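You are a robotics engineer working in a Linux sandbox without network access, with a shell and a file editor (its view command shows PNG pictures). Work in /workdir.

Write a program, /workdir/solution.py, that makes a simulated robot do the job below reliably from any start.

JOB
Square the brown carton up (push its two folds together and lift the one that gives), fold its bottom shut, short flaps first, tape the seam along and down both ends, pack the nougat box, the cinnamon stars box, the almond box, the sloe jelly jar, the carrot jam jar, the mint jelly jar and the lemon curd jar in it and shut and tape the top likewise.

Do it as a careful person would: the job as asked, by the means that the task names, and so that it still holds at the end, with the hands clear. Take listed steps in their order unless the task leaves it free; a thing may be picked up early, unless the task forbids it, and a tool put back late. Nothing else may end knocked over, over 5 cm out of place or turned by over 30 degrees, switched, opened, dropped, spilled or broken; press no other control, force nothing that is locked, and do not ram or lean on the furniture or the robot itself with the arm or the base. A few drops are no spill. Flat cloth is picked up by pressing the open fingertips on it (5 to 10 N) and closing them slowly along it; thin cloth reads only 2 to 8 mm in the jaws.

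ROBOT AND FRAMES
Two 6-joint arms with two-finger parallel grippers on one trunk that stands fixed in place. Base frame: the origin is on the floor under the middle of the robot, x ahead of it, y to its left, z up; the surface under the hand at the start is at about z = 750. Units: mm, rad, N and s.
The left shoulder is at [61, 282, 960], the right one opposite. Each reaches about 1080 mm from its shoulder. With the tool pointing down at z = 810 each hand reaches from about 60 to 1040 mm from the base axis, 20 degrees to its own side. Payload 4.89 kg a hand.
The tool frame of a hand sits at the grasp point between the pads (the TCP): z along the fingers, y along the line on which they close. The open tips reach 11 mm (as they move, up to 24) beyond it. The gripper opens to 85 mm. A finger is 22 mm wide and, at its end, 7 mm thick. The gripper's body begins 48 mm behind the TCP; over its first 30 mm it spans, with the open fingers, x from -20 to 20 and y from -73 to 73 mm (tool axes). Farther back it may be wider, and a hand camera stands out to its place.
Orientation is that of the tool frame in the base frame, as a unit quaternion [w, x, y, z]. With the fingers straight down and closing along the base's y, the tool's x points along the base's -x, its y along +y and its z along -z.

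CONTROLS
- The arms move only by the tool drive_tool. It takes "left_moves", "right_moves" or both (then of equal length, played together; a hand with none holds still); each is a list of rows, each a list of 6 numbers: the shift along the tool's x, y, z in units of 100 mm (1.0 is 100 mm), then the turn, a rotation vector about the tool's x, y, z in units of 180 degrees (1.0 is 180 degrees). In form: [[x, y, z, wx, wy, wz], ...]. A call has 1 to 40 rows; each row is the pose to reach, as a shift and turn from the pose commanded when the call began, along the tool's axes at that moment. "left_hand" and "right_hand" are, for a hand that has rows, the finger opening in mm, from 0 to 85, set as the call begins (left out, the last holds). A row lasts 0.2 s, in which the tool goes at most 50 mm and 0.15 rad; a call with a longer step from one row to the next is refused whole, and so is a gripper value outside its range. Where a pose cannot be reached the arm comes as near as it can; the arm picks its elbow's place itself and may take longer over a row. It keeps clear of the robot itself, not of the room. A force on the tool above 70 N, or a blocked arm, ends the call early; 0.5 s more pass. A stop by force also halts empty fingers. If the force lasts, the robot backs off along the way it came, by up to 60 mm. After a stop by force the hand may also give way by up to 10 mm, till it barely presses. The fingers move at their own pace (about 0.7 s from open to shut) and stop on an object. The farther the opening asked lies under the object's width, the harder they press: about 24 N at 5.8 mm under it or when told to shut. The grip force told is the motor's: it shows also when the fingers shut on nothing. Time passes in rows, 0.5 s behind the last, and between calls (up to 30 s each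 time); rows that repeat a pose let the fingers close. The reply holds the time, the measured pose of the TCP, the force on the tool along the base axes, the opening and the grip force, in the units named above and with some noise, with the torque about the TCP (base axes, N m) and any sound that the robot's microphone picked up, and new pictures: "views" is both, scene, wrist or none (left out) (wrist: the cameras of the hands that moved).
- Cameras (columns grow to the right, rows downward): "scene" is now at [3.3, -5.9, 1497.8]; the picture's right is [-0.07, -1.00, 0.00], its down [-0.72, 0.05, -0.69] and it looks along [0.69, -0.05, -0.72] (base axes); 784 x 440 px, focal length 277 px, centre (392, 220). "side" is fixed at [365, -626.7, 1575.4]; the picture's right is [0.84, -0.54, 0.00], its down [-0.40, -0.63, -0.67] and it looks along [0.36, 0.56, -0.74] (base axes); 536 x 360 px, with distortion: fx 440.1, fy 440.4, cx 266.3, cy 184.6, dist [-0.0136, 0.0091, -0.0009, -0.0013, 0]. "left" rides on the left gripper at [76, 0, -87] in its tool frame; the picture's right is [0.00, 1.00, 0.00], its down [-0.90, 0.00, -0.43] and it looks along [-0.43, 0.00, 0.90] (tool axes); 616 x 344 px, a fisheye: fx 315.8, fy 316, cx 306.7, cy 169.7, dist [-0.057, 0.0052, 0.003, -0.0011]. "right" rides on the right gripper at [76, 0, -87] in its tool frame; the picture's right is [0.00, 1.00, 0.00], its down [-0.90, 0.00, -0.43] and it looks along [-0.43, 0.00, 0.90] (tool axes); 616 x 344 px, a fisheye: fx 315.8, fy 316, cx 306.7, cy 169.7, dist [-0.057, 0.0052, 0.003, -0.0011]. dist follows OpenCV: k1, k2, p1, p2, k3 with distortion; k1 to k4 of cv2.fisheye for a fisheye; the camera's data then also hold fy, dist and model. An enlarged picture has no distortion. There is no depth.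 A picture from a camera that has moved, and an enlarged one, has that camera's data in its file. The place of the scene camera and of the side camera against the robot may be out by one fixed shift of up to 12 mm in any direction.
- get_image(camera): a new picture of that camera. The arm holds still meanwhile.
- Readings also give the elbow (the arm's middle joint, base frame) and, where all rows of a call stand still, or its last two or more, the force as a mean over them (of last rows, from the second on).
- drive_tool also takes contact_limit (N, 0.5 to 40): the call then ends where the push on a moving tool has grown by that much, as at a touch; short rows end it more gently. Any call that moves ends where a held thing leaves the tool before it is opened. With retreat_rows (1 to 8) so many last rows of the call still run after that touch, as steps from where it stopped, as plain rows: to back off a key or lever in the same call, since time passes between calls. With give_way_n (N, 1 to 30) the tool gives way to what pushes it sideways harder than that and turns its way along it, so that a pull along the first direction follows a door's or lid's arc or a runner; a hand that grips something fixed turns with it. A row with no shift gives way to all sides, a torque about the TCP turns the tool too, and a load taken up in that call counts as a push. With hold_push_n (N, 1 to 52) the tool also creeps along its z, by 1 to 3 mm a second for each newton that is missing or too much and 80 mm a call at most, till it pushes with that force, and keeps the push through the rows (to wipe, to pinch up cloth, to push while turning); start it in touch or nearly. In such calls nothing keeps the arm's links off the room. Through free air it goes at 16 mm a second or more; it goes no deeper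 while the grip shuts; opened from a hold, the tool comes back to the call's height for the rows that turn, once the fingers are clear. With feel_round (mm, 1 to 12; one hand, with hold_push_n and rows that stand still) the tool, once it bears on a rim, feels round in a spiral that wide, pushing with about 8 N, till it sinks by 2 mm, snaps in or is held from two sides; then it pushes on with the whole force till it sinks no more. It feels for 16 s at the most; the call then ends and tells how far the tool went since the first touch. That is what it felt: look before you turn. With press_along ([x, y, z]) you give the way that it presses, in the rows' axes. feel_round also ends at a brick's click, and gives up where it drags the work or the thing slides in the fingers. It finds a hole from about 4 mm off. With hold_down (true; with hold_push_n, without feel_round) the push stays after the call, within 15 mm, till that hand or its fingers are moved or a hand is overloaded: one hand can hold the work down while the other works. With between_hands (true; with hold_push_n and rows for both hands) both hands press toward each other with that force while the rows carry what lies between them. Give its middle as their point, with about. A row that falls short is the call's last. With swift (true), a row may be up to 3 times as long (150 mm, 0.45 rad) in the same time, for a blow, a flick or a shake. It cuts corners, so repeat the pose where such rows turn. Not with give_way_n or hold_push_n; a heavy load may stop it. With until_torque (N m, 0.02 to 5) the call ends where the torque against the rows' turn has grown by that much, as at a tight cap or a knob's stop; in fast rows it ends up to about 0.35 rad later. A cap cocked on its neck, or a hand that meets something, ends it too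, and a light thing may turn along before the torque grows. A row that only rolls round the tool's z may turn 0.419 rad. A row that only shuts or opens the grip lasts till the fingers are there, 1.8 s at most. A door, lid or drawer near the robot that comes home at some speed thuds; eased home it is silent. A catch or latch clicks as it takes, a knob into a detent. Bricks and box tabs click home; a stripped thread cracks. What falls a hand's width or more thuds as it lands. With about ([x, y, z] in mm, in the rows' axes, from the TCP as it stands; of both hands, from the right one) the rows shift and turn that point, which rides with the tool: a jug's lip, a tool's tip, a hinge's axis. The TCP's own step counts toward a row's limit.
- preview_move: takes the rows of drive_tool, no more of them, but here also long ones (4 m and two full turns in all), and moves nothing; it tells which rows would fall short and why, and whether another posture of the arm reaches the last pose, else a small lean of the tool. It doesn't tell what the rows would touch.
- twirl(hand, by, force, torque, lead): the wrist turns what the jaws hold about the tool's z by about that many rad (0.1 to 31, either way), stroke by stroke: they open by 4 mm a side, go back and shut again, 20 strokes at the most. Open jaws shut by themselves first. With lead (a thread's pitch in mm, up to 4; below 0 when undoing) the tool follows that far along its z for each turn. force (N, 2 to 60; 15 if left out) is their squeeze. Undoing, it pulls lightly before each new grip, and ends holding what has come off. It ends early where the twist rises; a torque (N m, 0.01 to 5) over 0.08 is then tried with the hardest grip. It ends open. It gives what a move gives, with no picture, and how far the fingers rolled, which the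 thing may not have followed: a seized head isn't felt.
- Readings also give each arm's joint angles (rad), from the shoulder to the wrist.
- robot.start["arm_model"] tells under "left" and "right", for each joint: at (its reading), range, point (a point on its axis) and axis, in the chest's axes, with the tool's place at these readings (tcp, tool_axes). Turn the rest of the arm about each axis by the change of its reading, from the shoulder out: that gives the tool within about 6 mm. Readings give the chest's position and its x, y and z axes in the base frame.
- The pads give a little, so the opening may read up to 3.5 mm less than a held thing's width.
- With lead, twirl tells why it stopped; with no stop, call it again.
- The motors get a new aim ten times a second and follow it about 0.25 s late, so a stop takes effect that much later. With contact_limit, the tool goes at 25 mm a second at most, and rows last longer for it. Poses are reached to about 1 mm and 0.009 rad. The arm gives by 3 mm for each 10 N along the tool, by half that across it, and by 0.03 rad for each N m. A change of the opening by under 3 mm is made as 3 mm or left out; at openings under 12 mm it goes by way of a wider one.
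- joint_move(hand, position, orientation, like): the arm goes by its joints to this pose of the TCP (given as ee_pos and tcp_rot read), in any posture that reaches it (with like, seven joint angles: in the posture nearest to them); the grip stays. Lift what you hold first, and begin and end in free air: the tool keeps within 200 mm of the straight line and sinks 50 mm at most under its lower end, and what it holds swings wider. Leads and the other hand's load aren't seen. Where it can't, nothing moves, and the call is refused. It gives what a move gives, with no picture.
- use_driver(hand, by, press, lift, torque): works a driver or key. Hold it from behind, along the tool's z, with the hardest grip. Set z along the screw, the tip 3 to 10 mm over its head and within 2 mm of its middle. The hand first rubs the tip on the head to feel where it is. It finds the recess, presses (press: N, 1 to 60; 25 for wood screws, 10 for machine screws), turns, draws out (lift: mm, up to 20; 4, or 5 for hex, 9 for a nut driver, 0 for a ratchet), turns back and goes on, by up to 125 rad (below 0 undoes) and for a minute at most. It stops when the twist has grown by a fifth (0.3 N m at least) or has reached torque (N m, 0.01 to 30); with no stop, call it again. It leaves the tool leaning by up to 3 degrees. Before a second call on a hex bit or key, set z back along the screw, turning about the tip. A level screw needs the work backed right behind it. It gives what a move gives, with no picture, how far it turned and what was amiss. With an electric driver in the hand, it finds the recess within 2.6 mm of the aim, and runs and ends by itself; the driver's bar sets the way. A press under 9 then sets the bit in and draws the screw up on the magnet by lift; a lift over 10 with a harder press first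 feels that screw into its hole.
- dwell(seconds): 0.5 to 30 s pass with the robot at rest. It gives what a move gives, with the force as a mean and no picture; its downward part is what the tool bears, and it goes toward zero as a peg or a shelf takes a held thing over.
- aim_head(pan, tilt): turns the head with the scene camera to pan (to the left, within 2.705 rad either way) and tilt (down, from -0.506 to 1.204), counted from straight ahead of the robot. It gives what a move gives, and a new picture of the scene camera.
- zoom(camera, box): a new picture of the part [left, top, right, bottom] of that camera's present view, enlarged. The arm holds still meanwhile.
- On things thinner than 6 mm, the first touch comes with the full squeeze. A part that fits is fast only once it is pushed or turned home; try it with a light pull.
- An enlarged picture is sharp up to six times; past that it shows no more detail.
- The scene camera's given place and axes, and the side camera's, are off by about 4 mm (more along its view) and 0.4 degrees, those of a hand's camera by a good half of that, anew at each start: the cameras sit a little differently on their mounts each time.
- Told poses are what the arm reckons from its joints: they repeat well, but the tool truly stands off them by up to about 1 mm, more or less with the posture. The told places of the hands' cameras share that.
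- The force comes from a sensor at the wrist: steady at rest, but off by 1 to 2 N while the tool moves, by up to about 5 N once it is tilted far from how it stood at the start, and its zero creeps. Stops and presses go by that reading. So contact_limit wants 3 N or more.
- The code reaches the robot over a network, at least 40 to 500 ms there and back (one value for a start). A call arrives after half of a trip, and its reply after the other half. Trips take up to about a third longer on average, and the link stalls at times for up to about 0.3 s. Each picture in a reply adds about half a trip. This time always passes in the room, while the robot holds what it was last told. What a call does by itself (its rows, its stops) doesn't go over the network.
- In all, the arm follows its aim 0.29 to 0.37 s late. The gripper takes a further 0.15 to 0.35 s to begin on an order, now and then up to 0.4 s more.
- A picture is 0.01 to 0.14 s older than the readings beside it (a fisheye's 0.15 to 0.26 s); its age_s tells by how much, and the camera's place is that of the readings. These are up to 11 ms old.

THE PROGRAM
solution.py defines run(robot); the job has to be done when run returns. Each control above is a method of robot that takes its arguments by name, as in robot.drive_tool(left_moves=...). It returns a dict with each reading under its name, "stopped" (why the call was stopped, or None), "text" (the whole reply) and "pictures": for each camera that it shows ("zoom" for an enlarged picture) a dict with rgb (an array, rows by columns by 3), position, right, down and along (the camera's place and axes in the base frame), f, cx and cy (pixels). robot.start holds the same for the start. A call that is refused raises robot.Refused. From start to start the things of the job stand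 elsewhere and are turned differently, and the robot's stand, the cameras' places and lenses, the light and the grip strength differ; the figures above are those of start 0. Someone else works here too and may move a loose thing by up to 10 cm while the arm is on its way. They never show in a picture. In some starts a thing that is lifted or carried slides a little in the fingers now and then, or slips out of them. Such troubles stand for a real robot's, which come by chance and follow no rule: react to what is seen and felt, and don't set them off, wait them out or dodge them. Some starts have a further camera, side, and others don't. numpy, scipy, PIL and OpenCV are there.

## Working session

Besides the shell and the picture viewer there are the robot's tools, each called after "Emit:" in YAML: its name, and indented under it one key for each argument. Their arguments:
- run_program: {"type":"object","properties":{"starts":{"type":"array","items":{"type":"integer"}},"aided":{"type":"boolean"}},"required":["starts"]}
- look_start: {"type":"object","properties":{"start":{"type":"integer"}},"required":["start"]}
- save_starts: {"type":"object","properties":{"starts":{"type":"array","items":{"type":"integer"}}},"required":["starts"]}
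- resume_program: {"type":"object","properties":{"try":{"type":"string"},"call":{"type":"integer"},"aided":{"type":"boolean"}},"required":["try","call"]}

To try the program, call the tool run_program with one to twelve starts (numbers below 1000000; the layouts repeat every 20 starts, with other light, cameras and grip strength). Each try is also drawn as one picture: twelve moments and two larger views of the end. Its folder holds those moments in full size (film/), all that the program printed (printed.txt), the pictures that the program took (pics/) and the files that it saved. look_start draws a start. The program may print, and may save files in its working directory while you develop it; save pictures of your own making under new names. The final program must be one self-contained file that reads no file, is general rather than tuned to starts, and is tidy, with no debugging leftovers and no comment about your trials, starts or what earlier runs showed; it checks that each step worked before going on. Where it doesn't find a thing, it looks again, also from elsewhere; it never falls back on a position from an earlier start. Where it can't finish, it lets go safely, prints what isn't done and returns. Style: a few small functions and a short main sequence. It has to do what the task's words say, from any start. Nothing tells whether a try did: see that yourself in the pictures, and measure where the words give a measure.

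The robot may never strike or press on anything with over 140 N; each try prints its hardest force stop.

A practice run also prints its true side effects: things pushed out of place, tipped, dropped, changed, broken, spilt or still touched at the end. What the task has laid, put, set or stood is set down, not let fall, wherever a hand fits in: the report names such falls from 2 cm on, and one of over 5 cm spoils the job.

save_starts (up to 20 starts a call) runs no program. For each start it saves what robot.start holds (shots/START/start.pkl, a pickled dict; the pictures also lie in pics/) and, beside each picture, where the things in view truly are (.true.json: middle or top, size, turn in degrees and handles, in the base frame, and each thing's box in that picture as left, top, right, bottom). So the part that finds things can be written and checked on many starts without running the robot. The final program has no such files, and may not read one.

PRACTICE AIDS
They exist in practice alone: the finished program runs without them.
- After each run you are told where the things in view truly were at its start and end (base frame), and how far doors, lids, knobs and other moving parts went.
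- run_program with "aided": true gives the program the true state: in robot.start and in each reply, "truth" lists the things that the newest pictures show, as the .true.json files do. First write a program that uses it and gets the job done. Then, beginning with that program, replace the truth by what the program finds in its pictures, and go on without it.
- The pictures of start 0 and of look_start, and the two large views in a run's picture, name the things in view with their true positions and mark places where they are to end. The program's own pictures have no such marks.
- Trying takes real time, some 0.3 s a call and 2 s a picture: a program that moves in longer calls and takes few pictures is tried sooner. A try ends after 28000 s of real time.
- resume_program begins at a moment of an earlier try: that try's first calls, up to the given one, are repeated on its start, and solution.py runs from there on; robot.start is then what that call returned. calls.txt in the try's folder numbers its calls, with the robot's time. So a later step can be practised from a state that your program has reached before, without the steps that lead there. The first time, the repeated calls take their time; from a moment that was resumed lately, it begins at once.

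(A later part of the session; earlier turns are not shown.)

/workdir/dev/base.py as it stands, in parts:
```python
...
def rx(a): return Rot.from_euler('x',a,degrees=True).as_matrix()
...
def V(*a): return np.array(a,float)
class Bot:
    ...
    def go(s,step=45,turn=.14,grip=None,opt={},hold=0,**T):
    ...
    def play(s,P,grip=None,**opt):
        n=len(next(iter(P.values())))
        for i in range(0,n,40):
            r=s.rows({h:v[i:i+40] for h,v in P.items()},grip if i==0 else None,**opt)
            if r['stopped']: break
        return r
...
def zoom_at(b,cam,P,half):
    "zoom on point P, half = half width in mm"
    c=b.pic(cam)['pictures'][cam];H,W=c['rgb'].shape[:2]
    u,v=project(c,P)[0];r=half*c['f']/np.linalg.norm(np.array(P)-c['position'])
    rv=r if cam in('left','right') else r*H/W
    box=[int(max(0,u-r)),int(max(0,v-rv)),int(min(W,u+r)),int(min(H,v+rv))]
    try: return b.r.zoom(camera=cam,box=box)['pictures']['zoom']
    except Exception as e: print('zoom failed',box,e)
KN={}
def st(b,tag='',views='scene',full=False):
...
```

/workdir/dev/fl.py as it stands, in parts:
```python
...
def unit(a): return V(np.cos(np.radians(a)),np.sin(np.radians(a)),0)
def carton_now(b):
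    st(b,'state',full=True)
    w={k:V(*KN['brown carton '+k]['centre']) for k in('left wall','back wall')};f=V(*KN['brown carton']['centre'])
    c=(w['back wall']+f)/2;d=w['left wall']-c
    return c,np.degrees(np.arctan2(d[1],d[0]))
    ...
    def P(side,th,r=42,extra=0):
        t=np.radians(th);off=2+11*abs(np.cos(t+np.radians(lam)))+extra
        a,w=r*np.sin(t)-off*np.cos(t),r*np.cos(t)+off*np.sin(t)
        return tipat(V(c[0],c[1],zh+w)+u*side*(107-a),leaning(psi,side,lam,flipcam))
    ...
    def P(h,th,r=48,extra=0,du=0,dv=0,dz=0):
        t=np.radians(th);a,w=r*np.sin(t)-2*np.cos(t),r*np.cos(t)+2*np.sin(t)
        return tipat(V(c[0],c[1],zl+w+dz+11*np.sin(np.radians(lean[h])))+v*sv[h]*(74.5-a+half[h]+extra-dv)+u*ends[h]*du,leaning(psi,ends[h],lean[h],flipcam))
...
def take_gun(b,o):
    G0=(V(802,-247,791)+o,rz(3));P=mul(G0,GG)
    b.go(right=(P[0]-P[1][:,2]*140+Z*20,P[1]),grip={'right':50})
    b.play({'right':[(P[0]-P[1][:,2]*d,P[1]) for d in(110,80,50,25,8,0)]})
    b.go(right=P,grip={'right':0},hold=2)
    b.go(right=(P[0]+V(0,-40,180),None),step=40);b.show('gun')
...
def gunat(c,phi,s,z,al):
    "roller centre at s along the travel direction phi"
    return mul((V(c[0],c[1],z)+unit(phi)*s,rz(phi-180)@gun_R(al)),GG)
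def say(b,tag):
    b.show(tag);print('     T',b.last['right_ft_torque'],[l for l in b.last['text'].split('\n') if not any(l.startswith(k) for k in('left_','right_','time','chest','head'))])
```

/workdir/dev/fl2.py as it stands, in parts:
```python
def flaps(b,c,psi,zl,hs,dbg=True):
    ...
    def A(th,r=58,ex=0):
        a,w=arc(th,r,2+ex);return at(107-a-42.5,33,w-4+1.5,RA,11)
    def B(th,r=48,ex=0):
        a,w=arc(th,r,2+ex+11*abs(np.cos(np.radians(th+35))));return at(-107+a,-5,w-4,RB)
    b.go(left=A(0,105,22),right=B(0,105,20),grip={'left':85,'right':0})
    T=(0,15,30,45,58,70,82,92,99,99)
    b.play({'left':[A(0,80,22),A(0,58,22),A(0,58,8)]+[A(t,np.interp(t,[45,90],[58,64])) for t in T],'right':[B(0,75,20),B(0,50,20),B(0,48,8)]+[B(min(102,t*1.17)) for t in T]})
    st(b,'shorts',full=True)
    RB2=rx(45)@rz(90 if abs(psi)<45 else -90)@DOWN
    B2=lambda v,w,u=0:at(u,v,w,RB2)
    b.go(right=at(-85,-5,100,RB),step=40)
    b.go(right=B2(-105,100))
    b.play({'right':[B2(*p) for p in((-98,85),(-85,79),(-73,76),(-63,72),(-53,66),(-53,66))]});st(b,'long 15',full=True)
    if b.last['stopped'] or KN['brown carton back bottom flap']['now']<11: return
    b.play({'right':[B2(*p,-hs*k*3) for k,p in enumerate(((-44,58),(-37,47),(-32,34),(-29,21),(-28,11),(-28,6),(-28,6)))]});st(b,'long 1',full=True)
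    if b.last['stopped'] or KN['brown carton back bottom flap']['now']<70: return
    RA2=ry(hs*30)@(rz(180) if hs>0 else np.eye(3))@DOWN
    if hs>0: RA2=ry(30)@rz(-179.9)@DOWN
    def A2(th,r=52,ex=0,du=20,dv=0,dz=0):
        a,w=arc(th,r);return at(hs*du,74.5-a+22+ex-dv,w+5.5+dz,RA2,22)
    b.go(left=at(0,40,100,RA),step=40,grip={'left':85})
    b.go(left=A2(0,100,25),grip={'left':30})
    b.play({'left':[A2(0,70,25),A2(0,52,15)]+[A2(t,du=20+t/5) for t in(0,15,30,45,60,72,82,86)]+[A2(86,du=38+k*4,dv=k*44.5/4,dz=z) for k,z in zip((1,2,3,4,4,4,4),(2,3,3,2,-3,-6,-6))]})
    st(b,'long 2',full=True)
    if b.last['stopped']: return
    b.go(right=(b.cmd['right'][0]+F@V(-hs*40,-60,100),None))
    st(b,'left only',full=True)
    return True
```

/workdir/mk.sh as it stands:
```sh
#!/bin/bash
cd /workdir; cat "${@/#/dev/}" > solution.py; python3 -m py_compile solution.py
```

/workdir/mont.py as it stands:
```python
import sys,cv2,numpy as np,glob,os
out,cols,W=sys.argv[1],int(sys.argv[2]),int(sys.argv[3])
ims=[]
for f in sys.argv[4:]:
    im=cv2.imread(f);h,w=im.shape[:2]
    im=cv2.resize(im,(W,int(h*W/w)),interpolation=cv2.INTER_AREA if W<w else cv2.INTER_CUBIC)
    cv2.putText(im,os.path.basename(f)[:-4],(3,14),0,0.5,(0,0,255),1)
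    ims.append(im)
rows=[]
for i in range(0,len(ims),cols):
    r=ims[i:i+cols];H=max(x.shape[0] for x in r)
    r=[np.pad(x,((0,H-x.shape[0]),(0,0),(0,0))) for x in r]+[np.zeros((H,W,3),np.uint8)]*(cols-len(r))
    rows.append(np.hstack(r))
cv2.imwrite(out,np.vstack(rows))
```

Emit:
resume_program:
  try: "010_start3"
  call: 23
  aided: true

```text
start 3: the program ran to its end; ended at 89 s after 25 calls; force stops 1, the hardest at 80 N; side effects: pc carton back bottom is still touched; pc carton front bottom is still touched; pc gun is still touched; picture: runs/014_start3/film.png
truly, at the start (base frame, mm): brown carton middle [555.0, 137.0, 764.0], turned -90.0 degrees; nougat box middle [554.0, -358.0, 792.0], turned 146.0 degrees; brown carton inside top [513.0, 137.0, 838.0], turned -90.0 degrees; cinnamon stars box middle [653.0, -330.0, 792.0], turned -90.0 degrees; almond box middle [715.0, -362.0, 792.0], turned 73.0 degrees; sloe jelly jar middle [574.0, 397.0, 794.0], turned 143.0 degrees; carrot jam jar middle [469.0, 359.0, 794.0], turned 117.0 degrees; mint jelly jar middle [706.0, 366.0, 794.0], turned 158.0 degrees; lemon curd jar middle [692.0, 292.0, 794.0], turned -84.0 degrees; red tape gun middle [558.0, -204.0, 791.0], turned 3.0 degrees; brown carton back wall middle [555.0, -8.0, 773.0], turned to 178.0 degrees (shut 90.0, open 0.0); brown carton back bottom flap middle [470.0, -7.0, 773.0], turned to 0.0 degrees (shut 90.0, open 0.0); brown carton back top flap middle [640.0, -8.0, 773.0], turned to 0.0 degrees (shut 90.0, open 0.0); brown carton left top flap middle [636.0, 170.0, 770.0], turned to 0.0 degrees (shut 90.0, open 0.0); parcel work board middle [565.0, 20.0, 756.0], turned -90.0 degrees; brown carton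 left wall middle [555.0, 170.0, 770.0], turned to 2.0 degrees (shut 90.0, open 0.0)
truly, at the end (base frame, mm): brown carton middle [463.0, 29.0, 883.0], turned -85.0 degrees; nougat box middle [554.0, -358.0, 792.0], turned 146.0 degrees; brown carton inside top [537.0, 36.0, 925.0], turned -85.0 degrees; cinnamon stars box middle [653.0, -330.0, 792.0], turned -90.0 degrees; almond box middle [715.0, -362.0, 792.0], turned 73.0 degrees; sloe jelly jar middle [574.0, 397.0, 794.0], turned 143.0 degrees; carrot jam jar middle [469.0, 359.0, 794.0], turned 117.0 degrees; mint jelly jar middle [706.0, 366.0, 794.0], turned 158.0 degrees; lemon curd jar middle [692.0, 292.0, 794.0], turned -84.0 degrees; brown carton left bottom flap middle [531.0, 108.0, 928.0], turned to 89.6 degrees (shut 90.0, open 0.0); brown carton back bottom flap middle [574.0, 43.0, 932.0], turned to 88.4 degrees (shut 90.0, open 0.0); brown carton front bottom flap middle [500.0, 33.0, 933.0], turned to 88.4 degrees (shut 90.0, open 0.0); brown carton left wall middle [527.0, 144.0, 883.0], turned to 91.3 degrees (shut 90.0, open 0.0); red tape gun middle [543.0, -191.0, 1025.0], turned 89.0 degrees; brown carton back wall middle [610.0, 46.0, 883.0], turned to 88.7 degrees (shut 90.0, open 0.0); brown carton right bottom flap middle [542.0, -32.0, 928.0], turned to 89.6 degrees (shut 90.0, open 0.0)
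truly, parts that move: brown carton back wall turns from 90 (shut) to 0 (open) degrees: 178 at the start, 87.6 to 178 on the way, 88.7 at the end; brown carton back bottom flap turns from 90 (shut) to 0 (open) degrees: 0 at the start, -1.4 to 90.6 on the way, 88.4 at the end; brown carton back top flap turns from 90 (shut) to 0 (open) degrees: 0 at the start, 0 to 0 on the way, 0 at the end; brown carton left top flap turns from 90 (shut) to 0 (open) degrees: 0 at the start, 0 to 0 on the way, 0 at the end; brown carton left wall turns from 90 (shut) to 0 (open) degrees: 2 at the start, 2 to 92.4 on the way, 91.3 at the end; brown carton left bottom flap turns from 90 (shut) to 0 (open) degrees: 1.2 at the start, 1.2 to 97.7 on the way, 89.6 at the end; brown carton right bottom flap turns from 90 (shut) to 0 (open) degrees: 1.2 at the start, 1.2 to 101.8 on the way, 89.6 at the end; brown carton front bottom flap turns from 90 (shut) to 0 (open) degrees: -1.5 at the start, -1.5 to 90.3 on the way, 88.4 at the end
rbf=102[532, -32, 920] fbf=-1[452, 29, 969] rw=92[537, -67, 883] lbf=98[522, 109, 923] Kbf=-1[601, 49, 969] Kw=88[601, 49, 883] lw=92[517, 145, 883]
long 15 t=55.4 w=110 L [493.3, 32.5, 933.3] F[-1.8, 0.8, 4.2] w85.5 g0.3 | R [585.9, 16.0, 1006.8] F[0.8, 0.3, 5.5] w0.0 g23.1 |
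      carton[453, 29, 883] y-85 t90 carton inside[527, 36, 926] y-85 t Kbf=34[579, 47, 962] fbf=-1[452, 29, 969] rbf=97[531, -31, 923] lbf=98[522, 109, 923] Kw=88[600, 49, 883] rw=92[536, -68, 883] lw=92[517, 145, 883]
long 1 t=57.9 w=131 L [493.5, 32.8, 933.5] F[1.5, 0.3, 3.2] w85.2 g0.1 | R [574.6, 10.6, 958.0] F[-5.5, 15.8, 45.6] w0.0 g22.7 |
      carton[457, 29, 883] y-85 t90 carton inside[531, 36, 925] y-85 t Kbf=91[568, 45, 931] fbf=-1[456, 29, 968] rbf=97[536, -31, 923] lbf=98[526, 109, 923] Kw=88[605, 48, 883] rw=92[541, -68, 883] lw=92[521, 145, 883]
long 2 t=68.3 w=213 L [525.9, 97.2, 958.1] F[-3.2, -2.0, 7.8] w30.3 g0.8 | R [578.4, 8.3, 958.1] F[3.0, 8.0, 44.9] w0.0 g23.2 |
      carton[461, 28, 883] y-85 t90 carton inside[535, 35, 925] y-85 t lbf=90[529, 107, 927] Kbf=90[572, 42, 931] rbf=90[540, -33, 927] fbf=90[498, 32, 931] lw=91[525, 144, 883] Kw=89[609, 46, 883] rw=91[545, -69, 883]
left only t=70.0 w=228 L [527.4, 97.4, 958.3] F[-1.2, -1.0, 10.5] w30.3 g1.1 | R [627.5, -40.4, 1041.7] F[-1.3, 1.7, -0.9] w0.0 g23.7 |
      carton[462, 29, 883] y-85 t90 carton inside[536, 35, 925] y-85 t lbf=90[531, 107, 928] Kbf=90[573, 43, 931] fbf=90[499, 32, 931] lw=91[526, 144, 883] Kw=89[610, 46, 883] rbf=90[542, -32, 928] ltf=0[526, 144, 802]
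STOP stopped in row 5 (right hand): the force on the tool passed its limit at 80 N (the readings are from after the stop); the commanded pose is now the measured one
gun t=80.7 w=312 L [527.9, 97.9, 960.1] F[-1.6, -1.4, 6.4] w30.3 g1.1 | R [481.4, -266.3, 969.1] F[0.6, -2.9, -2.9] w23.7 g32.7 |
state t=80.7 w=315 L [527.9, 97.9, 960.1] F[-1.6, -1.4, 6.4] w30.3 g1.1 | R [481.4, -266.3, 969.1] F[0.6, -2.9, -2.9] w23.7 g32.7 |
      carton[463, 29, 883] y-85 t90 carton inside[537, 36, 925] y-85 t lbf=90[531, 108, 928] Kbf=88[574, 43, 932] fbf=88[499, 33, 933] lw=91[527, 144, 883] red tape gun[547, -243, 970] y4.0 t0 h[[455.0, -267.0, 971.0]] Kw=89[610, 46, 883] rbf=90[542, -32, 928]
ready t=88.6 w=374 L [527.8, 97.8, 960.0] F[-1.1, -0.7, 6.7] w30.3 g0.8 | R [543.6, -185.7, 1094.7] F[1.7, -3.0, -2.3] w23.7 g31.9 |
     T [0.28, 0.44, 0.3] ["right joints allow a turn about the tool's z of: [5.934, 0.0]", 'stops so far: 1, the hardest at 80 N']
```

```bash
cd /workdir; tail -27 runs/014_start3/calls.txt; ls runs/014_start3/pics | grep png; python3 mont.py v/a.png 2 780 $(ls runs/014_start3/pics/*side.png | tail -2) runs/014_start3/film/{07,08,09,11}*.png
```

```text
22 39.9 s get_image
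23 40.2 s get_image
24 40.5 s get_image
25 44.4 s drive_tool
26 47.9 s drive_tool
27 48.1 s get_image
28 49.6 s drive_tool
29 53.4 s drive_tool
30 55.4 s drive_tool
31 55.6 s get_image
32 57.9 s drive_tool
33 58.1 s get_image
34 60.8 s drive_tool
35 64.0 s drive_tool
36 68.3 s drive_tool
37 68.5 s get_image
38 70.0 s drive_tool
39 70.2 s get_image
40 70.5 s get_image
41 74.0 s drive_tool
42 75.6 s drive_tool
43 77.9 s drive_tool
44 80.7 s drive_tool
45 80.9 s get_image
46 86.2 s drive_tool
47 88.6 s drive_tool
48 88.8 s get_image
031_side.png
032_scene.png
036_scene.png
041_scene.png
043_scene.png
048_scene.png
050_scene.png
051_side.png
058_scene.png
062_side.png
```

View /workdir/v/a.png

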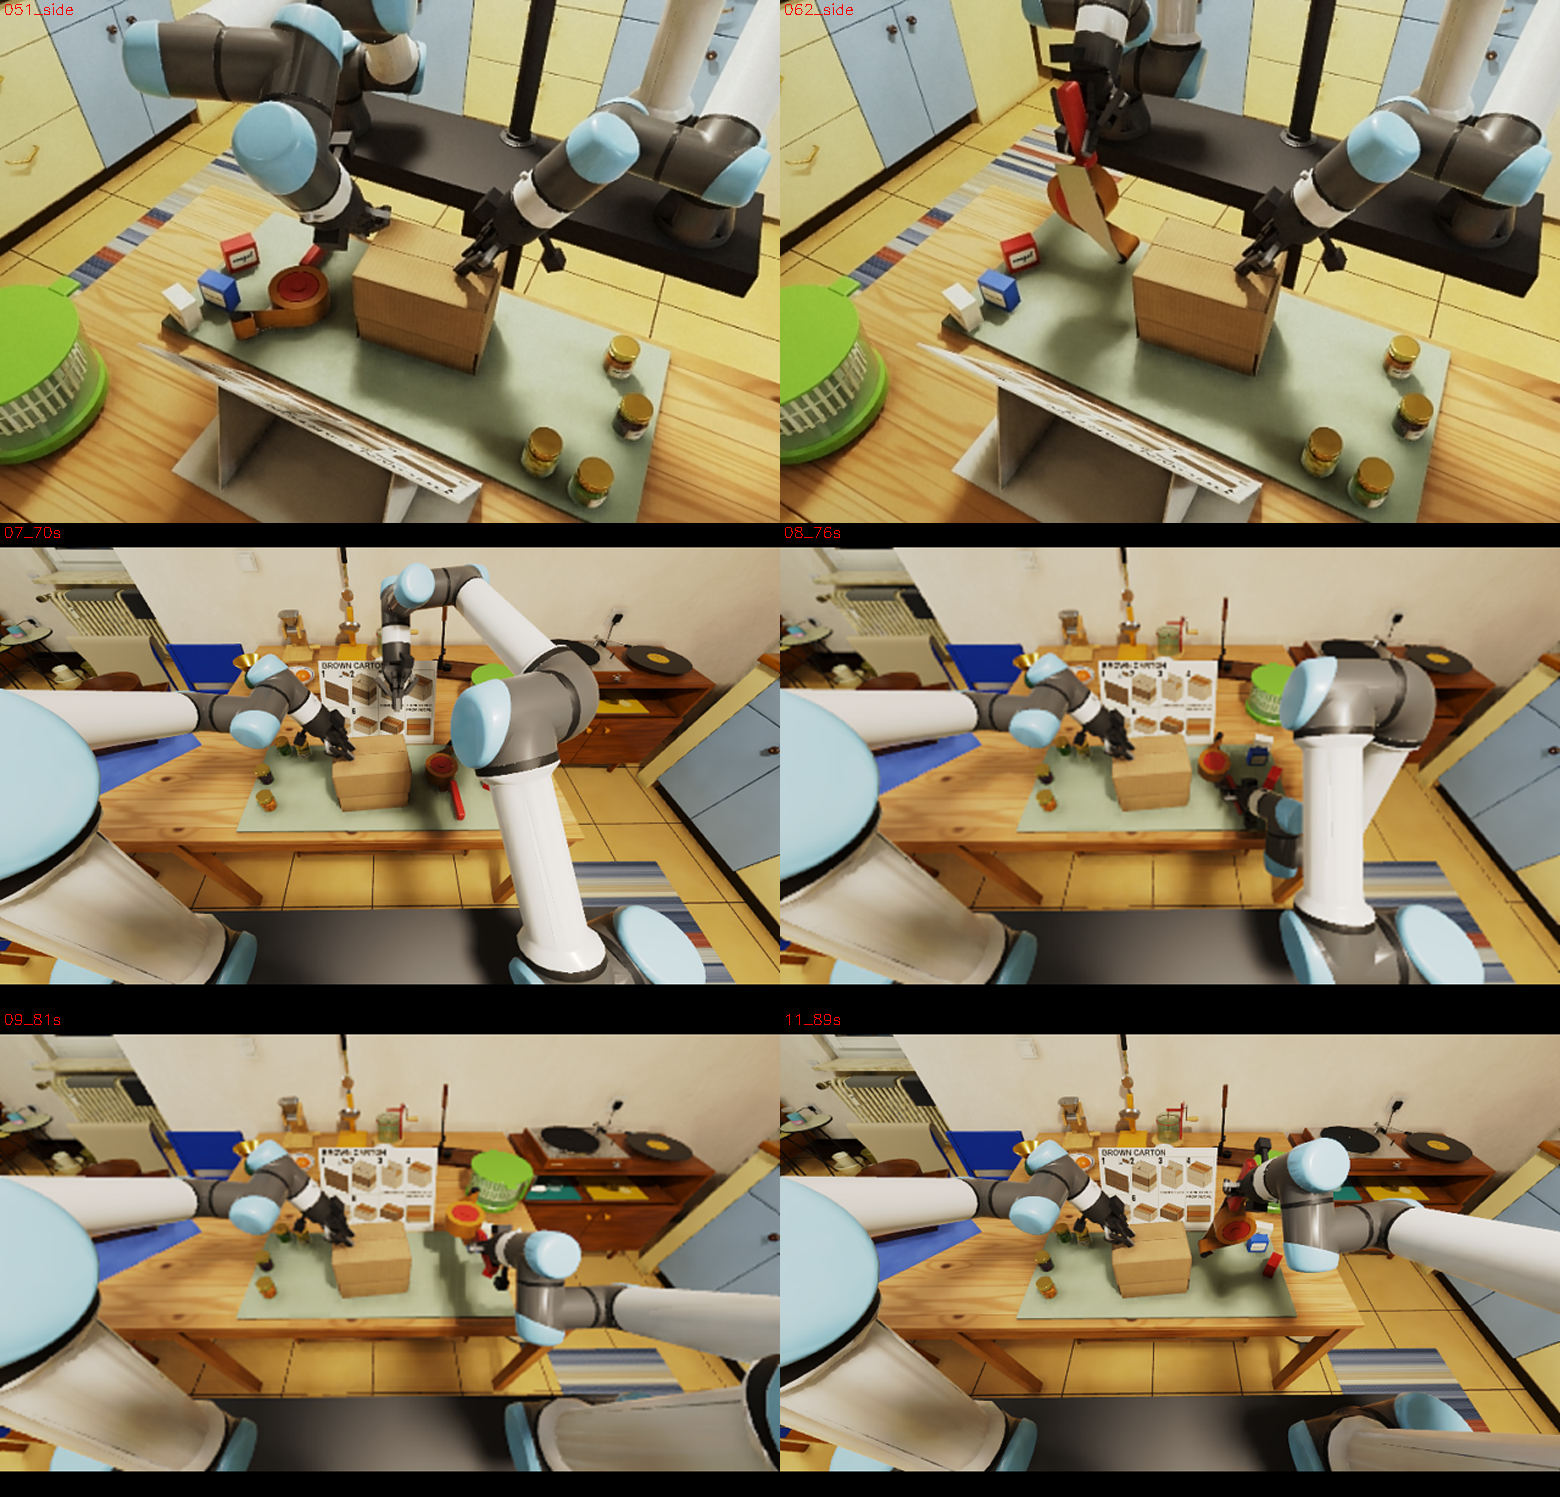

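```bash
cd /workdir && python3 - <<'E'
s=open('/workdir/dev/fl2.py').read()
s=s.replace("RB2=rx(45)@","RB2=rx(45 if abs(psi)<45 else 33)@").replace("B2(-105,100))","B2(-98,92))").replace("((-98,85),(-85,79)","((-94,83),(-85,79)")
s=s.replace("(-28,11),(-28,6),(-28,6)","(-28,11),(-28,5),(-28,5)")
s=s.replace("F@V(-hs*40,-60,100)","F@V(-hs*40,-10,70)")
open('/workdir/dev/fl2.py','w').write(s)
s=open('/workdir/dev/fl.py').read()
s=s.replace("b.go(right=(P[0]-P[1][:,2]*140+Z*20,P[1]),grip","b.go(right=(P[0]+V(-20,0,190),P[1]));b.go(right=(P[0]-P[1][:,2]*70+Z*10,P[1]),grip").replace("in(110,80,50,25,8,0)","in(50,25,8,0)")
s=s.replace("print('     T',b.last['right_ft_torque'],","print('     T',b.last['right_ft_torque'],b.last['right_joint angles'],")
open('/workdir/dev/fl.py','w').write(s)
E
cat > dev/e2.py <<'E'
def snap(b,P,half=130):
    zoom_at(b,'side',P,half)
def run(robot):
    b=Bot(robot);o=V(-100,0,0)
    c,psi=carton_now(b);psi=92
    if not flaps(b,c,psi,931,1): return
    take_gun(b,o);say(b,'gun')
    c,psi=carton_now(b);psi=KN['brown carton']['yaw']+180;print(c,psi)
    G=lambda s,z,a:gunat(c,psi,s,z,a)
    b.go(right=G(-200,950,95));b.go(right=G(-135,885,95),hold=1);say(b,'ready')
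    st(b,'ready',full=True)
    b.go(right=G(-110,885,95),step=5,opt={'contact_limit':3.5});say(b,'wall')
    s=(b.cmd['right'][0]-G(0,885,95)[0])@unit(psi);print('s',s)
    snap(b,c+V(0,-100,20))
    b.play({'right':[G(s,z,95) for z in(885,890,897,905,913,921,929,934)]});say(b,'wall top')
    snap(b,c+V(0,-100,20))
    b.play({'right':[G(x,z,a) for x,z,a in((s+1,938,94),(s+4,941,92),(-110,943,90),(-104,943,88),(-96,943,86),(-86,943,84),(-76,943,82))]});say(b,'top')
    b.play({'right':[G(x,942,80) for x in(-66,-56,-46,-36,-26,-26)]});say(b,'top')
    st(b,'top',full=True)
    snap(b,c+V(0,-60,30));zoom_at(b,'scene',c+V(0,-60,30),150)
    b.go(right=G(-26,985,80),step=10);say(b,'lift')
    snap(b,c+V(0,-60,30));zoom_at(b,'scene',c+V(0,-60,30),150)
    print(json.dumps(list(KN.keys())))
E
./mk.sh base.py sq.py fl.py fl2.py e2.py;python3 fake.py 3 "
T=truth(F.start);T['brown carton back bottom flap']['now']=80
T['brown carton']['centre']=[454,41,883];T['brown carton back wall']['centre']=[601,24,883];T['brown carton left wall']['centre']=[524,139,883]" | grep  '!!\|^time\|  T'|cut -c1-200
```

```text
  !! REACH call 6 {'right': (13, np.False_, array([0.42, 1.02, 0.27, 0.75, 1.37, 0.32]))}
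     T [0.0, 0.0, 0.0] [np.float64(0.04613307950159082), np.float64(-0.1289176257058965), 0, np.float64(2.611890589917096), np.float64(3.2682687669177075), np.float64(1.566415250582267), np.float64(-0
     T [0.0, 0.0, 0.0] [np.float64(0.34814617461053754), np.float64(-0.13320601624190775), 0, np.float64(2.178621971467284), np.float64(2.817264691768173), np.float64(1.7551639069065956), np.float64(-
     T [0.0, 0.0, 0.0] [np.float64(0.41046496198471993), np.float64(-0.09142568391573695), 0, np.float64(2.1406063068844983), np.float64(2.8116511806788953), np.float64(1.7984314113166253), np.float64
     T [0.0, 0.0, 0.0] [np.float64(0.4104649438436047), np.float64(-0.14408146614551814), 0, np.float64(2.0497596876753224), np.float64(2.668148763444007), np.float64(1.7984313809790204), np.float64(-
     T [0.0, 0.0, 0.0] [np.float64(0.6570300861853385), np.float64(0.04545308563307072), 0, np.float64(1.803376429218989), np.float64(2.4686189145408206), np.float64(2.105768284287739), np.float64(-2.
     T [0.0, 0.0, 0.0] [np.float64(0.7531198229464754), np.float64(0.15981973050258946), 0, np.float64(1.6668387205248003), np.float64(2.3817005841825023), np.float64(2.1812006144341414), np.float64(-
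     T [0.0, 0.0, 0.0] [np.float64(0.7531198203106207), np.float64(0.1395568356556541), 0, np.float64(1.5784383534900883), np.float64(2.273037284212461), np.float64(2.181200581492276), np.float64(-2.6
time 62.699999999999996 calls 43
```

```bash
cd /workdir && sed -i 's/else 33)@/else 27)@/' dev/fl2.py && sed -i "s/b.last\['right_joint angles'\],/np.round(b.last['right_joint angles'],2),/" dev/fl.py && ./mk.sh base.py sq.py fl.py fl2.py e2.py;python3 fake.py 3 "
T=truth(F.start);T['brown carton back bottom flap']['now']=80
T['brown carton']['centre']=[454,41,883];T['brown carton back wall']['centre']=[601,24,883];T['brown carton left wall']['centre']=[524,139,883]" | grep  '!!\|^time\|  T'|cut -c1-100
```

```text
     T [0.0, 0.0, 0.0] [ 0.05 -0.13  0.    2.61  3.27  1.57 -0.  ] []
     T [0.0, 0.0, 0.0] [ 0.35 -0.13  0.    2.18  2.82  1.76 -2.83] []
     T [0.0, 0.0, 0.0] [ 0.41 -0.09  0.    2.14  2.81  1.8  -2.79] []
     T [0.0, 0.0, 0.0] [ 0.41 -0.14  0.    2.05  2.67  1.8  -2.79] []
     T [0.0, 0.0, 0.0] [ 0.66  0.05  0.    1.8   2.47  2.11 -2.72] []
     T [0.0, 0.0, 0.0] [ 0.75  0.16  0.    1.67  2.38  2.18 -2.64] []
     T [0.0, 0.0, 0.0] [ 0.75  0.14  0.    1.58  2.27  2.18 -2.64] []
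time 62.5 calls 43
```

Emit:
resume_program:
  try: "010_start3"
  call: 23
  aided: true

```text
start 3: the program ran to its end; ended at 104 s after 43 calls; force stops 1, the hardest at 99 N; side effects: pc carton front bottom is still touched; pc gun is still touched; picture: runs/015_start3/film.png
truly, at the start (base frame, mm): brown carton middle [555.0, 137.0, 764.0], turned -90.0 degrees; nougat box middle [554.0, -358.0, 792.0], turned 146.0 degrees; brown carton inside top [513.0, 137.0, 838.0], turned -90.0 degrees; cinnamon stars box middle [653.0, -330.0, 792.0], turned -90.0 degrees; almond box middle [715.0, -362.0, 792.0], turned 73.0 degrees; sloe jelly jar middle [574.0, 397.0, 794.0], turned 143.0 degrees; carrot jam jar middle [469.0, 359.0, 794.0], turned 117.0 degrees; mint jelly jar middle [706.0, 366.0, 794.0], turned 158.0 degrees; lemon curd jar middle [692.0, 292.0, 794.0], turned -84.0 degrees; red tape gun middle [558.0, -204.0, 791.0], turned 3.0 degrees; brown carton back wall middle [555.0, -8.0, 773.0], turned to 178.0 degrees (shut 90.0, open 0.0); brown carton back bottom flap middle [470.0, -7.0, 773.0], turned to 0.0 degrees (shut 90.0, open 0.0); brown carton back top flap middle [640.0, -8.0, 773.0], turned to 0.0 degrees (shut 90.0, open 0.0); brown carton left top flap middle [636.0, 170.0, 770.0], turned to 0.0 degrees (shut 90.0, open 0.0); parcel work board middle [565.0, 20.0, 756.0], turned -90.0 degrees; brown carton left wall middle [555.0, 170.0, 770.0], turned to 2.0 degrees (shut 90.0, open 0.0)
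truly, at the end (base frame, mm): brown carton middle [509.0, 59.0, 886.0], turned -104.0 degrees; nougat box middle [554.0, -358.0, 792.0], turned 146.0 degrees; cinnamon stars box middle [653.0, -330.0, 792.0], turned -90.0 degrees; almond box middle [715.0, -362.0, 792.0], turned 73.0 degrees; sloe jelly jar middle [574.0, 397.0, 794.0], turned 143.0 degrees; carrot jam jar middle [469.0, 359.0, 794.0], turned 117.0 degrees; mint jelly jar middle [706.0, 366.0, 794.0], turned 158.0 degrees; lemon curd jar middle [692.0, 292.0, 794.0], turned -84.0 degrees; brown carton front bottom flap middle [511.0, 64.0, 971.0], turned to 3.5 degrees (shut 90.0, open 0.0); brown carton left bottom flap middle [596.0, 109.0, 931.0], turned to 84.5 degrees (shut 90.0, open 0.0); red tape gun middle [628.0, -25.0, 1164.0], turned -33.0 degrees; brown carton back bottom flap middle [626.0, 28.0, 963.0], turned to 45.3 degrees (shut 90.0, open 0.0); brown carton left wall middle [607.0, 141.0, 881.0], turned to 87.5 degrees (shut 90.0, open 0.0); brown carton right bottom flap middle [564.0, -27.0, 937.0], turned to 88.5 degrees (shut 90.0, open 0.0); brown carton back wall middle [652.0, 16.0, 890.0], turned to 92.5 degrees (shut 90.0, open 0.0); brown carton front top flap middle [497.0, 56.0, 803.0], turned to -21.0 degrees (shut 90.0, open 0.0)
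truly, parts that move: brown carton back wall turns from 90 (shut) to 0 (open) degrees: 178 at the start, 87.6 to 178 on the way, 92.5 at the end; brown carton back bottom flap turns from 90 (shut) to 0 (open) degrees: 0 at the start, -1.4 to 89.7 on the way, 45.3 at the end; brown carton back top flap turns from 90 (shut) to 0 (open) degrees: 0 at the start, 0 to 0 on the way, 0 at the end; brown carton left top flap turns from 90 (shut) to 0 (open) degrees: 0 at the start, 0 to 0 on the way, 0 at the end; brown carton left wall turns from 90 (shut) to 0 (open) degrees: 2 at the start, 2 to 92.4 on the way, 87.5 at the end; brown carton left bottom flap turns from 90 (shut) to 0 (open) degrees: 1.2 at the start, 1.2 to 97.7 on the way, 84.5 at the end; brown carton right bottom flap turns from 90 (shut) to 0 (open) degrees: 1.2 at the start, 1.2 to 101.6 on the way, 88.5 at the end; brown carton front bottom flap turns from 90 (shut) to 0 (open) degrees: -1.5 at the start, -1.5 to 3.8 on the way, 3.5 at the end
 t113 h[[555.0, -150.0, 1138.0]] Kbf=45[626, 28, 964] lw=88[607, 141, 881] rbf=88[565, -27, 939] Kw=92[652, 16, 890]
wall t=90.0 w=524 L [525.1, 98.8, 964.9] F[-1.7, -3.0, 26.4] w30.0 g0.6 | R [545.6, -121.8, 1128.0] F[-0.3, -2.0, -2.7] w21.9 g32.7 |
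     T [0.37, 0.43, 0.12] [ 0.48 -0.02  0.    1.97  2.6   1.98 -2.51] ["right joints allow a turn about the tool's z of: [5.411, -0.524]", 'stops so far: 1, the hardest at 99 N']
s -110.00000000000001
wall top t=93.0 w=566 L [525.1, 98.8, 964.9] F[-1.8, -2.6, 26.1] w30.0 g0.7 | R [546.7, -122.8, 1177.2] F[0.4, -2.3, -3.5] w21.9 g32.6 |
     T [0.37, 0.43, 0.15] [ 0.48 -0.06  0.    1.87  2.46  1.98 -2.51] ["right joints allow a turn about the tool's z of: [5.585, -0.524]", 'stops so far: 1, the hardest at 99 N']
top t=96.8 w=615 L [525.5, 98.8, 964.9] F[-1.8, -2.7, 26.1] w30.0 g0.7 | R [567.9, -41.2, 1193.4] F[0.5, -1.4, -1.9] w21.9 g32.7 |
     T [0.46, 0.55, 0.05] [ 0.65  0.16  0.    1.55  2.17  2.2  -2.45] ["right joints allow a turn about the tool's z of: [5.411, -0.524]", 'stops so far: 1, the hardest at 99 N']
top t=98.8 w=643 L [525.4, 98.8, 964.9] F[-1.9, -2.9, 26.3] w30.0 g0.6 | R [582.4, 14.2, 1192.3] F[0.3, -1.9, -2.3] w21.9 g32.9 |
     T [0.53, 0.51, 0.08] [ 0.72  0.3   0.    1.37  2.06  2.24 -2.38] ["right joints allow a turn about the tool's z of: [5.411, -0.524]", 'stops so far: 1, the hardest at 99 N']
top t=98.8 w=648 L [525.4, 98.8, 964.9] F[-1.9, -2.9, 26.3] w30.0 g0.6 | R [582.4, 14.2, 1192.3] F[0.3, -1.9, -2.3] w21.9 g32.9 |
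      carton[509, 59, 886] y-104 t89 fbf=4[511, 64, 971] lbf=85[596, 109, 931] red tape gun[627, -25, 1120] y-33.0 t113 h[[598.0, 13.0, 1202.0]] Kbf=45[626, 28, 963] lw=88[607, 141, 881] rbf=88[565, -27, 938] Kw=92[652, 16, 890] ftf=-21[497, 56, 803]
lift t=103.1 w=709 L [525.4, 98.8, 964.8] F[-1.5, -2.7, 26.0] w30.0 g0.3 | R [583.5, 14.4, 1236.5] F[0.9, -1.3, -3.5] w21.9 g32.6 |
     T [0.42, 0.45, 0.0] [ 0.72  0.3   0.    1.26  1.95  2.24 -2.39] ["right joints allow a turn about the tool's z of: [5.411, -0.524]", 'stops so far: 1, the hardest at 99 N']
["brown carton", "nougat box", "brown carton inside", "cinnamon stars box", "almond box", "sloe jelly jar", "carrot jam jar", "mint jelly jar", "lemon curd jar", "brown carton left bottom flap", "brown carton right bottom flap", "brown carton front bottom flap", "brown carton back bottom flap", "brown carton left wall", "brown carton right wall", "brown carton back wall", "red tape gun", "brown carton front top flap"]
```

```bash
cd /workdir; cut -c1-260 runs/015_start3/printed.txt | head -22
```

```text
state t=40.2 w=5 L [537.0, 127.0, 1052.7] F[1.2, -0.4, -0.8] w50.1 g0.0 | R [510.4, -73.6, 1056.9] F[-1.6, 1.3, -1.3] w50.4 g0.0 |
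      carton[454, 41, 883] y-88 t90 carton inside[528, 43, 926] y-88 t lbf=1[524, 138, 965] rbf=1[531, -74, 965] fbf=-2[453, 41, 969] Kbf=-0[601, 24, 969] lw=81[524, 139, 883] rw=81[531, -75, 883] Kw=99[601, 24, 883]
shorts t=47.9 w=67 L [493.3, 32.4, 933.0] F[-0.2, 1.4, 3.3] w85.2 g0.1 | R [535.2, -38.4, 948.3] F[0.7, -3.8, 5.7] w0.0 g22.7 |
      carton[453, 30, 883] y-85 t90 carton inside[527, 36, 926] y-85 t rbf=102[532, -31, 920] fbf=-1[452, 30, 969] rw=92[537, -67, 883] lbf=98[522, 110, 923] Kbf=-1[601, 50, 969] Kw=88[601, 50, 883] lw=92[517, 146, 883]
long 15 t=55.3 w=150 L [492.9, 32.1, 933.3] F[-0.8, 1.1, 4.3] w85.5 g0.1 | R [592.0, 34.2, 1025.8] F[0.5, -1.7, 16.4] w0.0 g23.3 |
      carton[453, 29, 883] y-85 t90 carton inside[527, 36, 926] y-85 t fbf=-1[452, 29, 969] Kbf=15[591, 48, 967] rbf=98[531, -31, 923] lbf=98[522, 109, 923] Kw=88[600, 49, 883] rw=92[536, -67, 883] lw=92[517, 146, 883]
long 1 t=57.9 w=179 L [493.3, 31.9, 933.2] F[0.1, -0.9, 4.4] w85.5 g0.1 | R [566.2, 18.0, 960.1] F[-1.4, 4.1, 5.3] w0.0 g23.1 |
      carton[453, 29, 883] y-85 t90 carton inside[527, 36, 926] y-85 t Kbf=90[564, 40, 932] fbf=-1[452, 29, 969] rbf=98[533, -34, 923] lbf=98[521, 106, 923] Kw=90[601, 43, 883] rw=90[537, -70, 883] lw=90[518, 143, 883]
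STOP stopped in row 4 (left hand): the force on the tool passed its limit at 99 N (the readings are from after the stop) (hand on the other arm); the commanded pose is now the measured one
long 2 t=67.2 w=269 L [525.3, 99.0, 965.4] F[-1.2, -2.6, 27.3] w29.7 g0.0 | R [566.8, 18.6, 987.0] F[-0.9, 0.5, -0.5] w0.0 g24.2 |
      carton[510, 57, 888] y-104 t89 carton inside[582, 44, 931] y-104 t fbf=4[512, 64, 973] rbf=88[566, -27, 941] Kbf=45[627, 29, 965] lbf=87[596, 109, 930] rw=87[556, -66, 899] lw=87[606, 141, 881] Kw=93[653, 17, 892]
left only t=69.6 w=294 L [525.2, 98.9, 965.3] F[-1.2, -2.5, 27.3] w29.7 g0.1 | R [580.6, -22.2, 1054.9] F[-1.4, 0.3, -0.5] w0.0 g23.8 |
      carton[510, 57, 888] y-104 t89 carton inside[582, 44, 931] y-104 t fbf=4[512, 64, 973] lbf=86[596, 109, 930] Kbf=45[627, 29, 965] rbf=88[566, -27, 940] lw=87[606, 141, 881] rw=87[556, -66, 898] Kw=93[653, 17, 891]
gun t=79.7 w=388 L [525.1, 98.7, 965.1] F[-1.1, -2.7, 26.5] w29.7 g0.2 | R [480.6, -262.6, 995.8] F[0.5, -2.5, -2.5] w21.9 g32.7 |
gun t=79.7 w=388 L [525.1, 98.7, 965.1] F[-1.1, -2.7, 26.5] w29.7 g0.2 | R [480.6, -262.6, 995.8] F[0.5, -2.5, -2.5] w21.9 g32.7 |
     T [0.16, 0.64, 0.2] [ 0.04 -0.23  0.    2.55  3.07  1.55  0.01] ["right joints allow a turn about the tool's z of: [2.967, -2.967]", 'stops so far: 1, the hardest at 99 N']
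state t=79.7 w=391 L [525.1, 98.7, 965.1] F[-1.1, -2.7, 26.5] w29.7 g0.2 | R [480.6, -262.6, 995.8] F[0.5, -2.5, -2.5] w21.9 g32.7 |
      carton[509, 58, 887] y-104 t89 carton inside[581, 43, 931] y-104 t fbf=4[512, 64, 972] lbf=86[596, 109, 931] red tape gun[551, -240, 937] y3.0 t28 h[[469.0, -262.0, 980.0]] Kbf=45[627, 28, 964] lw=88[607, 140, 881] rbf=88[565, -27, 939] Kw=92[652, 16, 89
[580.5  37.  889. ] 76.0
ready t=87.7 w=492 L [525.1, 98.8, 964.9] F[-1.6, -2.6, 26.1] w29.7 g0.2 | R [539.6, -145.3, 1127.9] F[1.0, -2.5, -2.9] w21.9 g32.5 |
     T [0.42, 0.55, 0.18] [ 0.44 -0.07  0.    2.02  2.61  1.96 -2.54] ["right joints allow a turn about the tool's z of: [5.585, -0.524]", 'stops so far: 1, the hardest at 99 N']
ready t=87.7 w=496 L [525.1, 98.8, 964.9] F[-1.6, -2.6, 26.1] w29.7 g0.2 | R [539.6, -145.3, 1127.9] F[1.0, -2.5, -2.9] w21.9 g32.5 |
```

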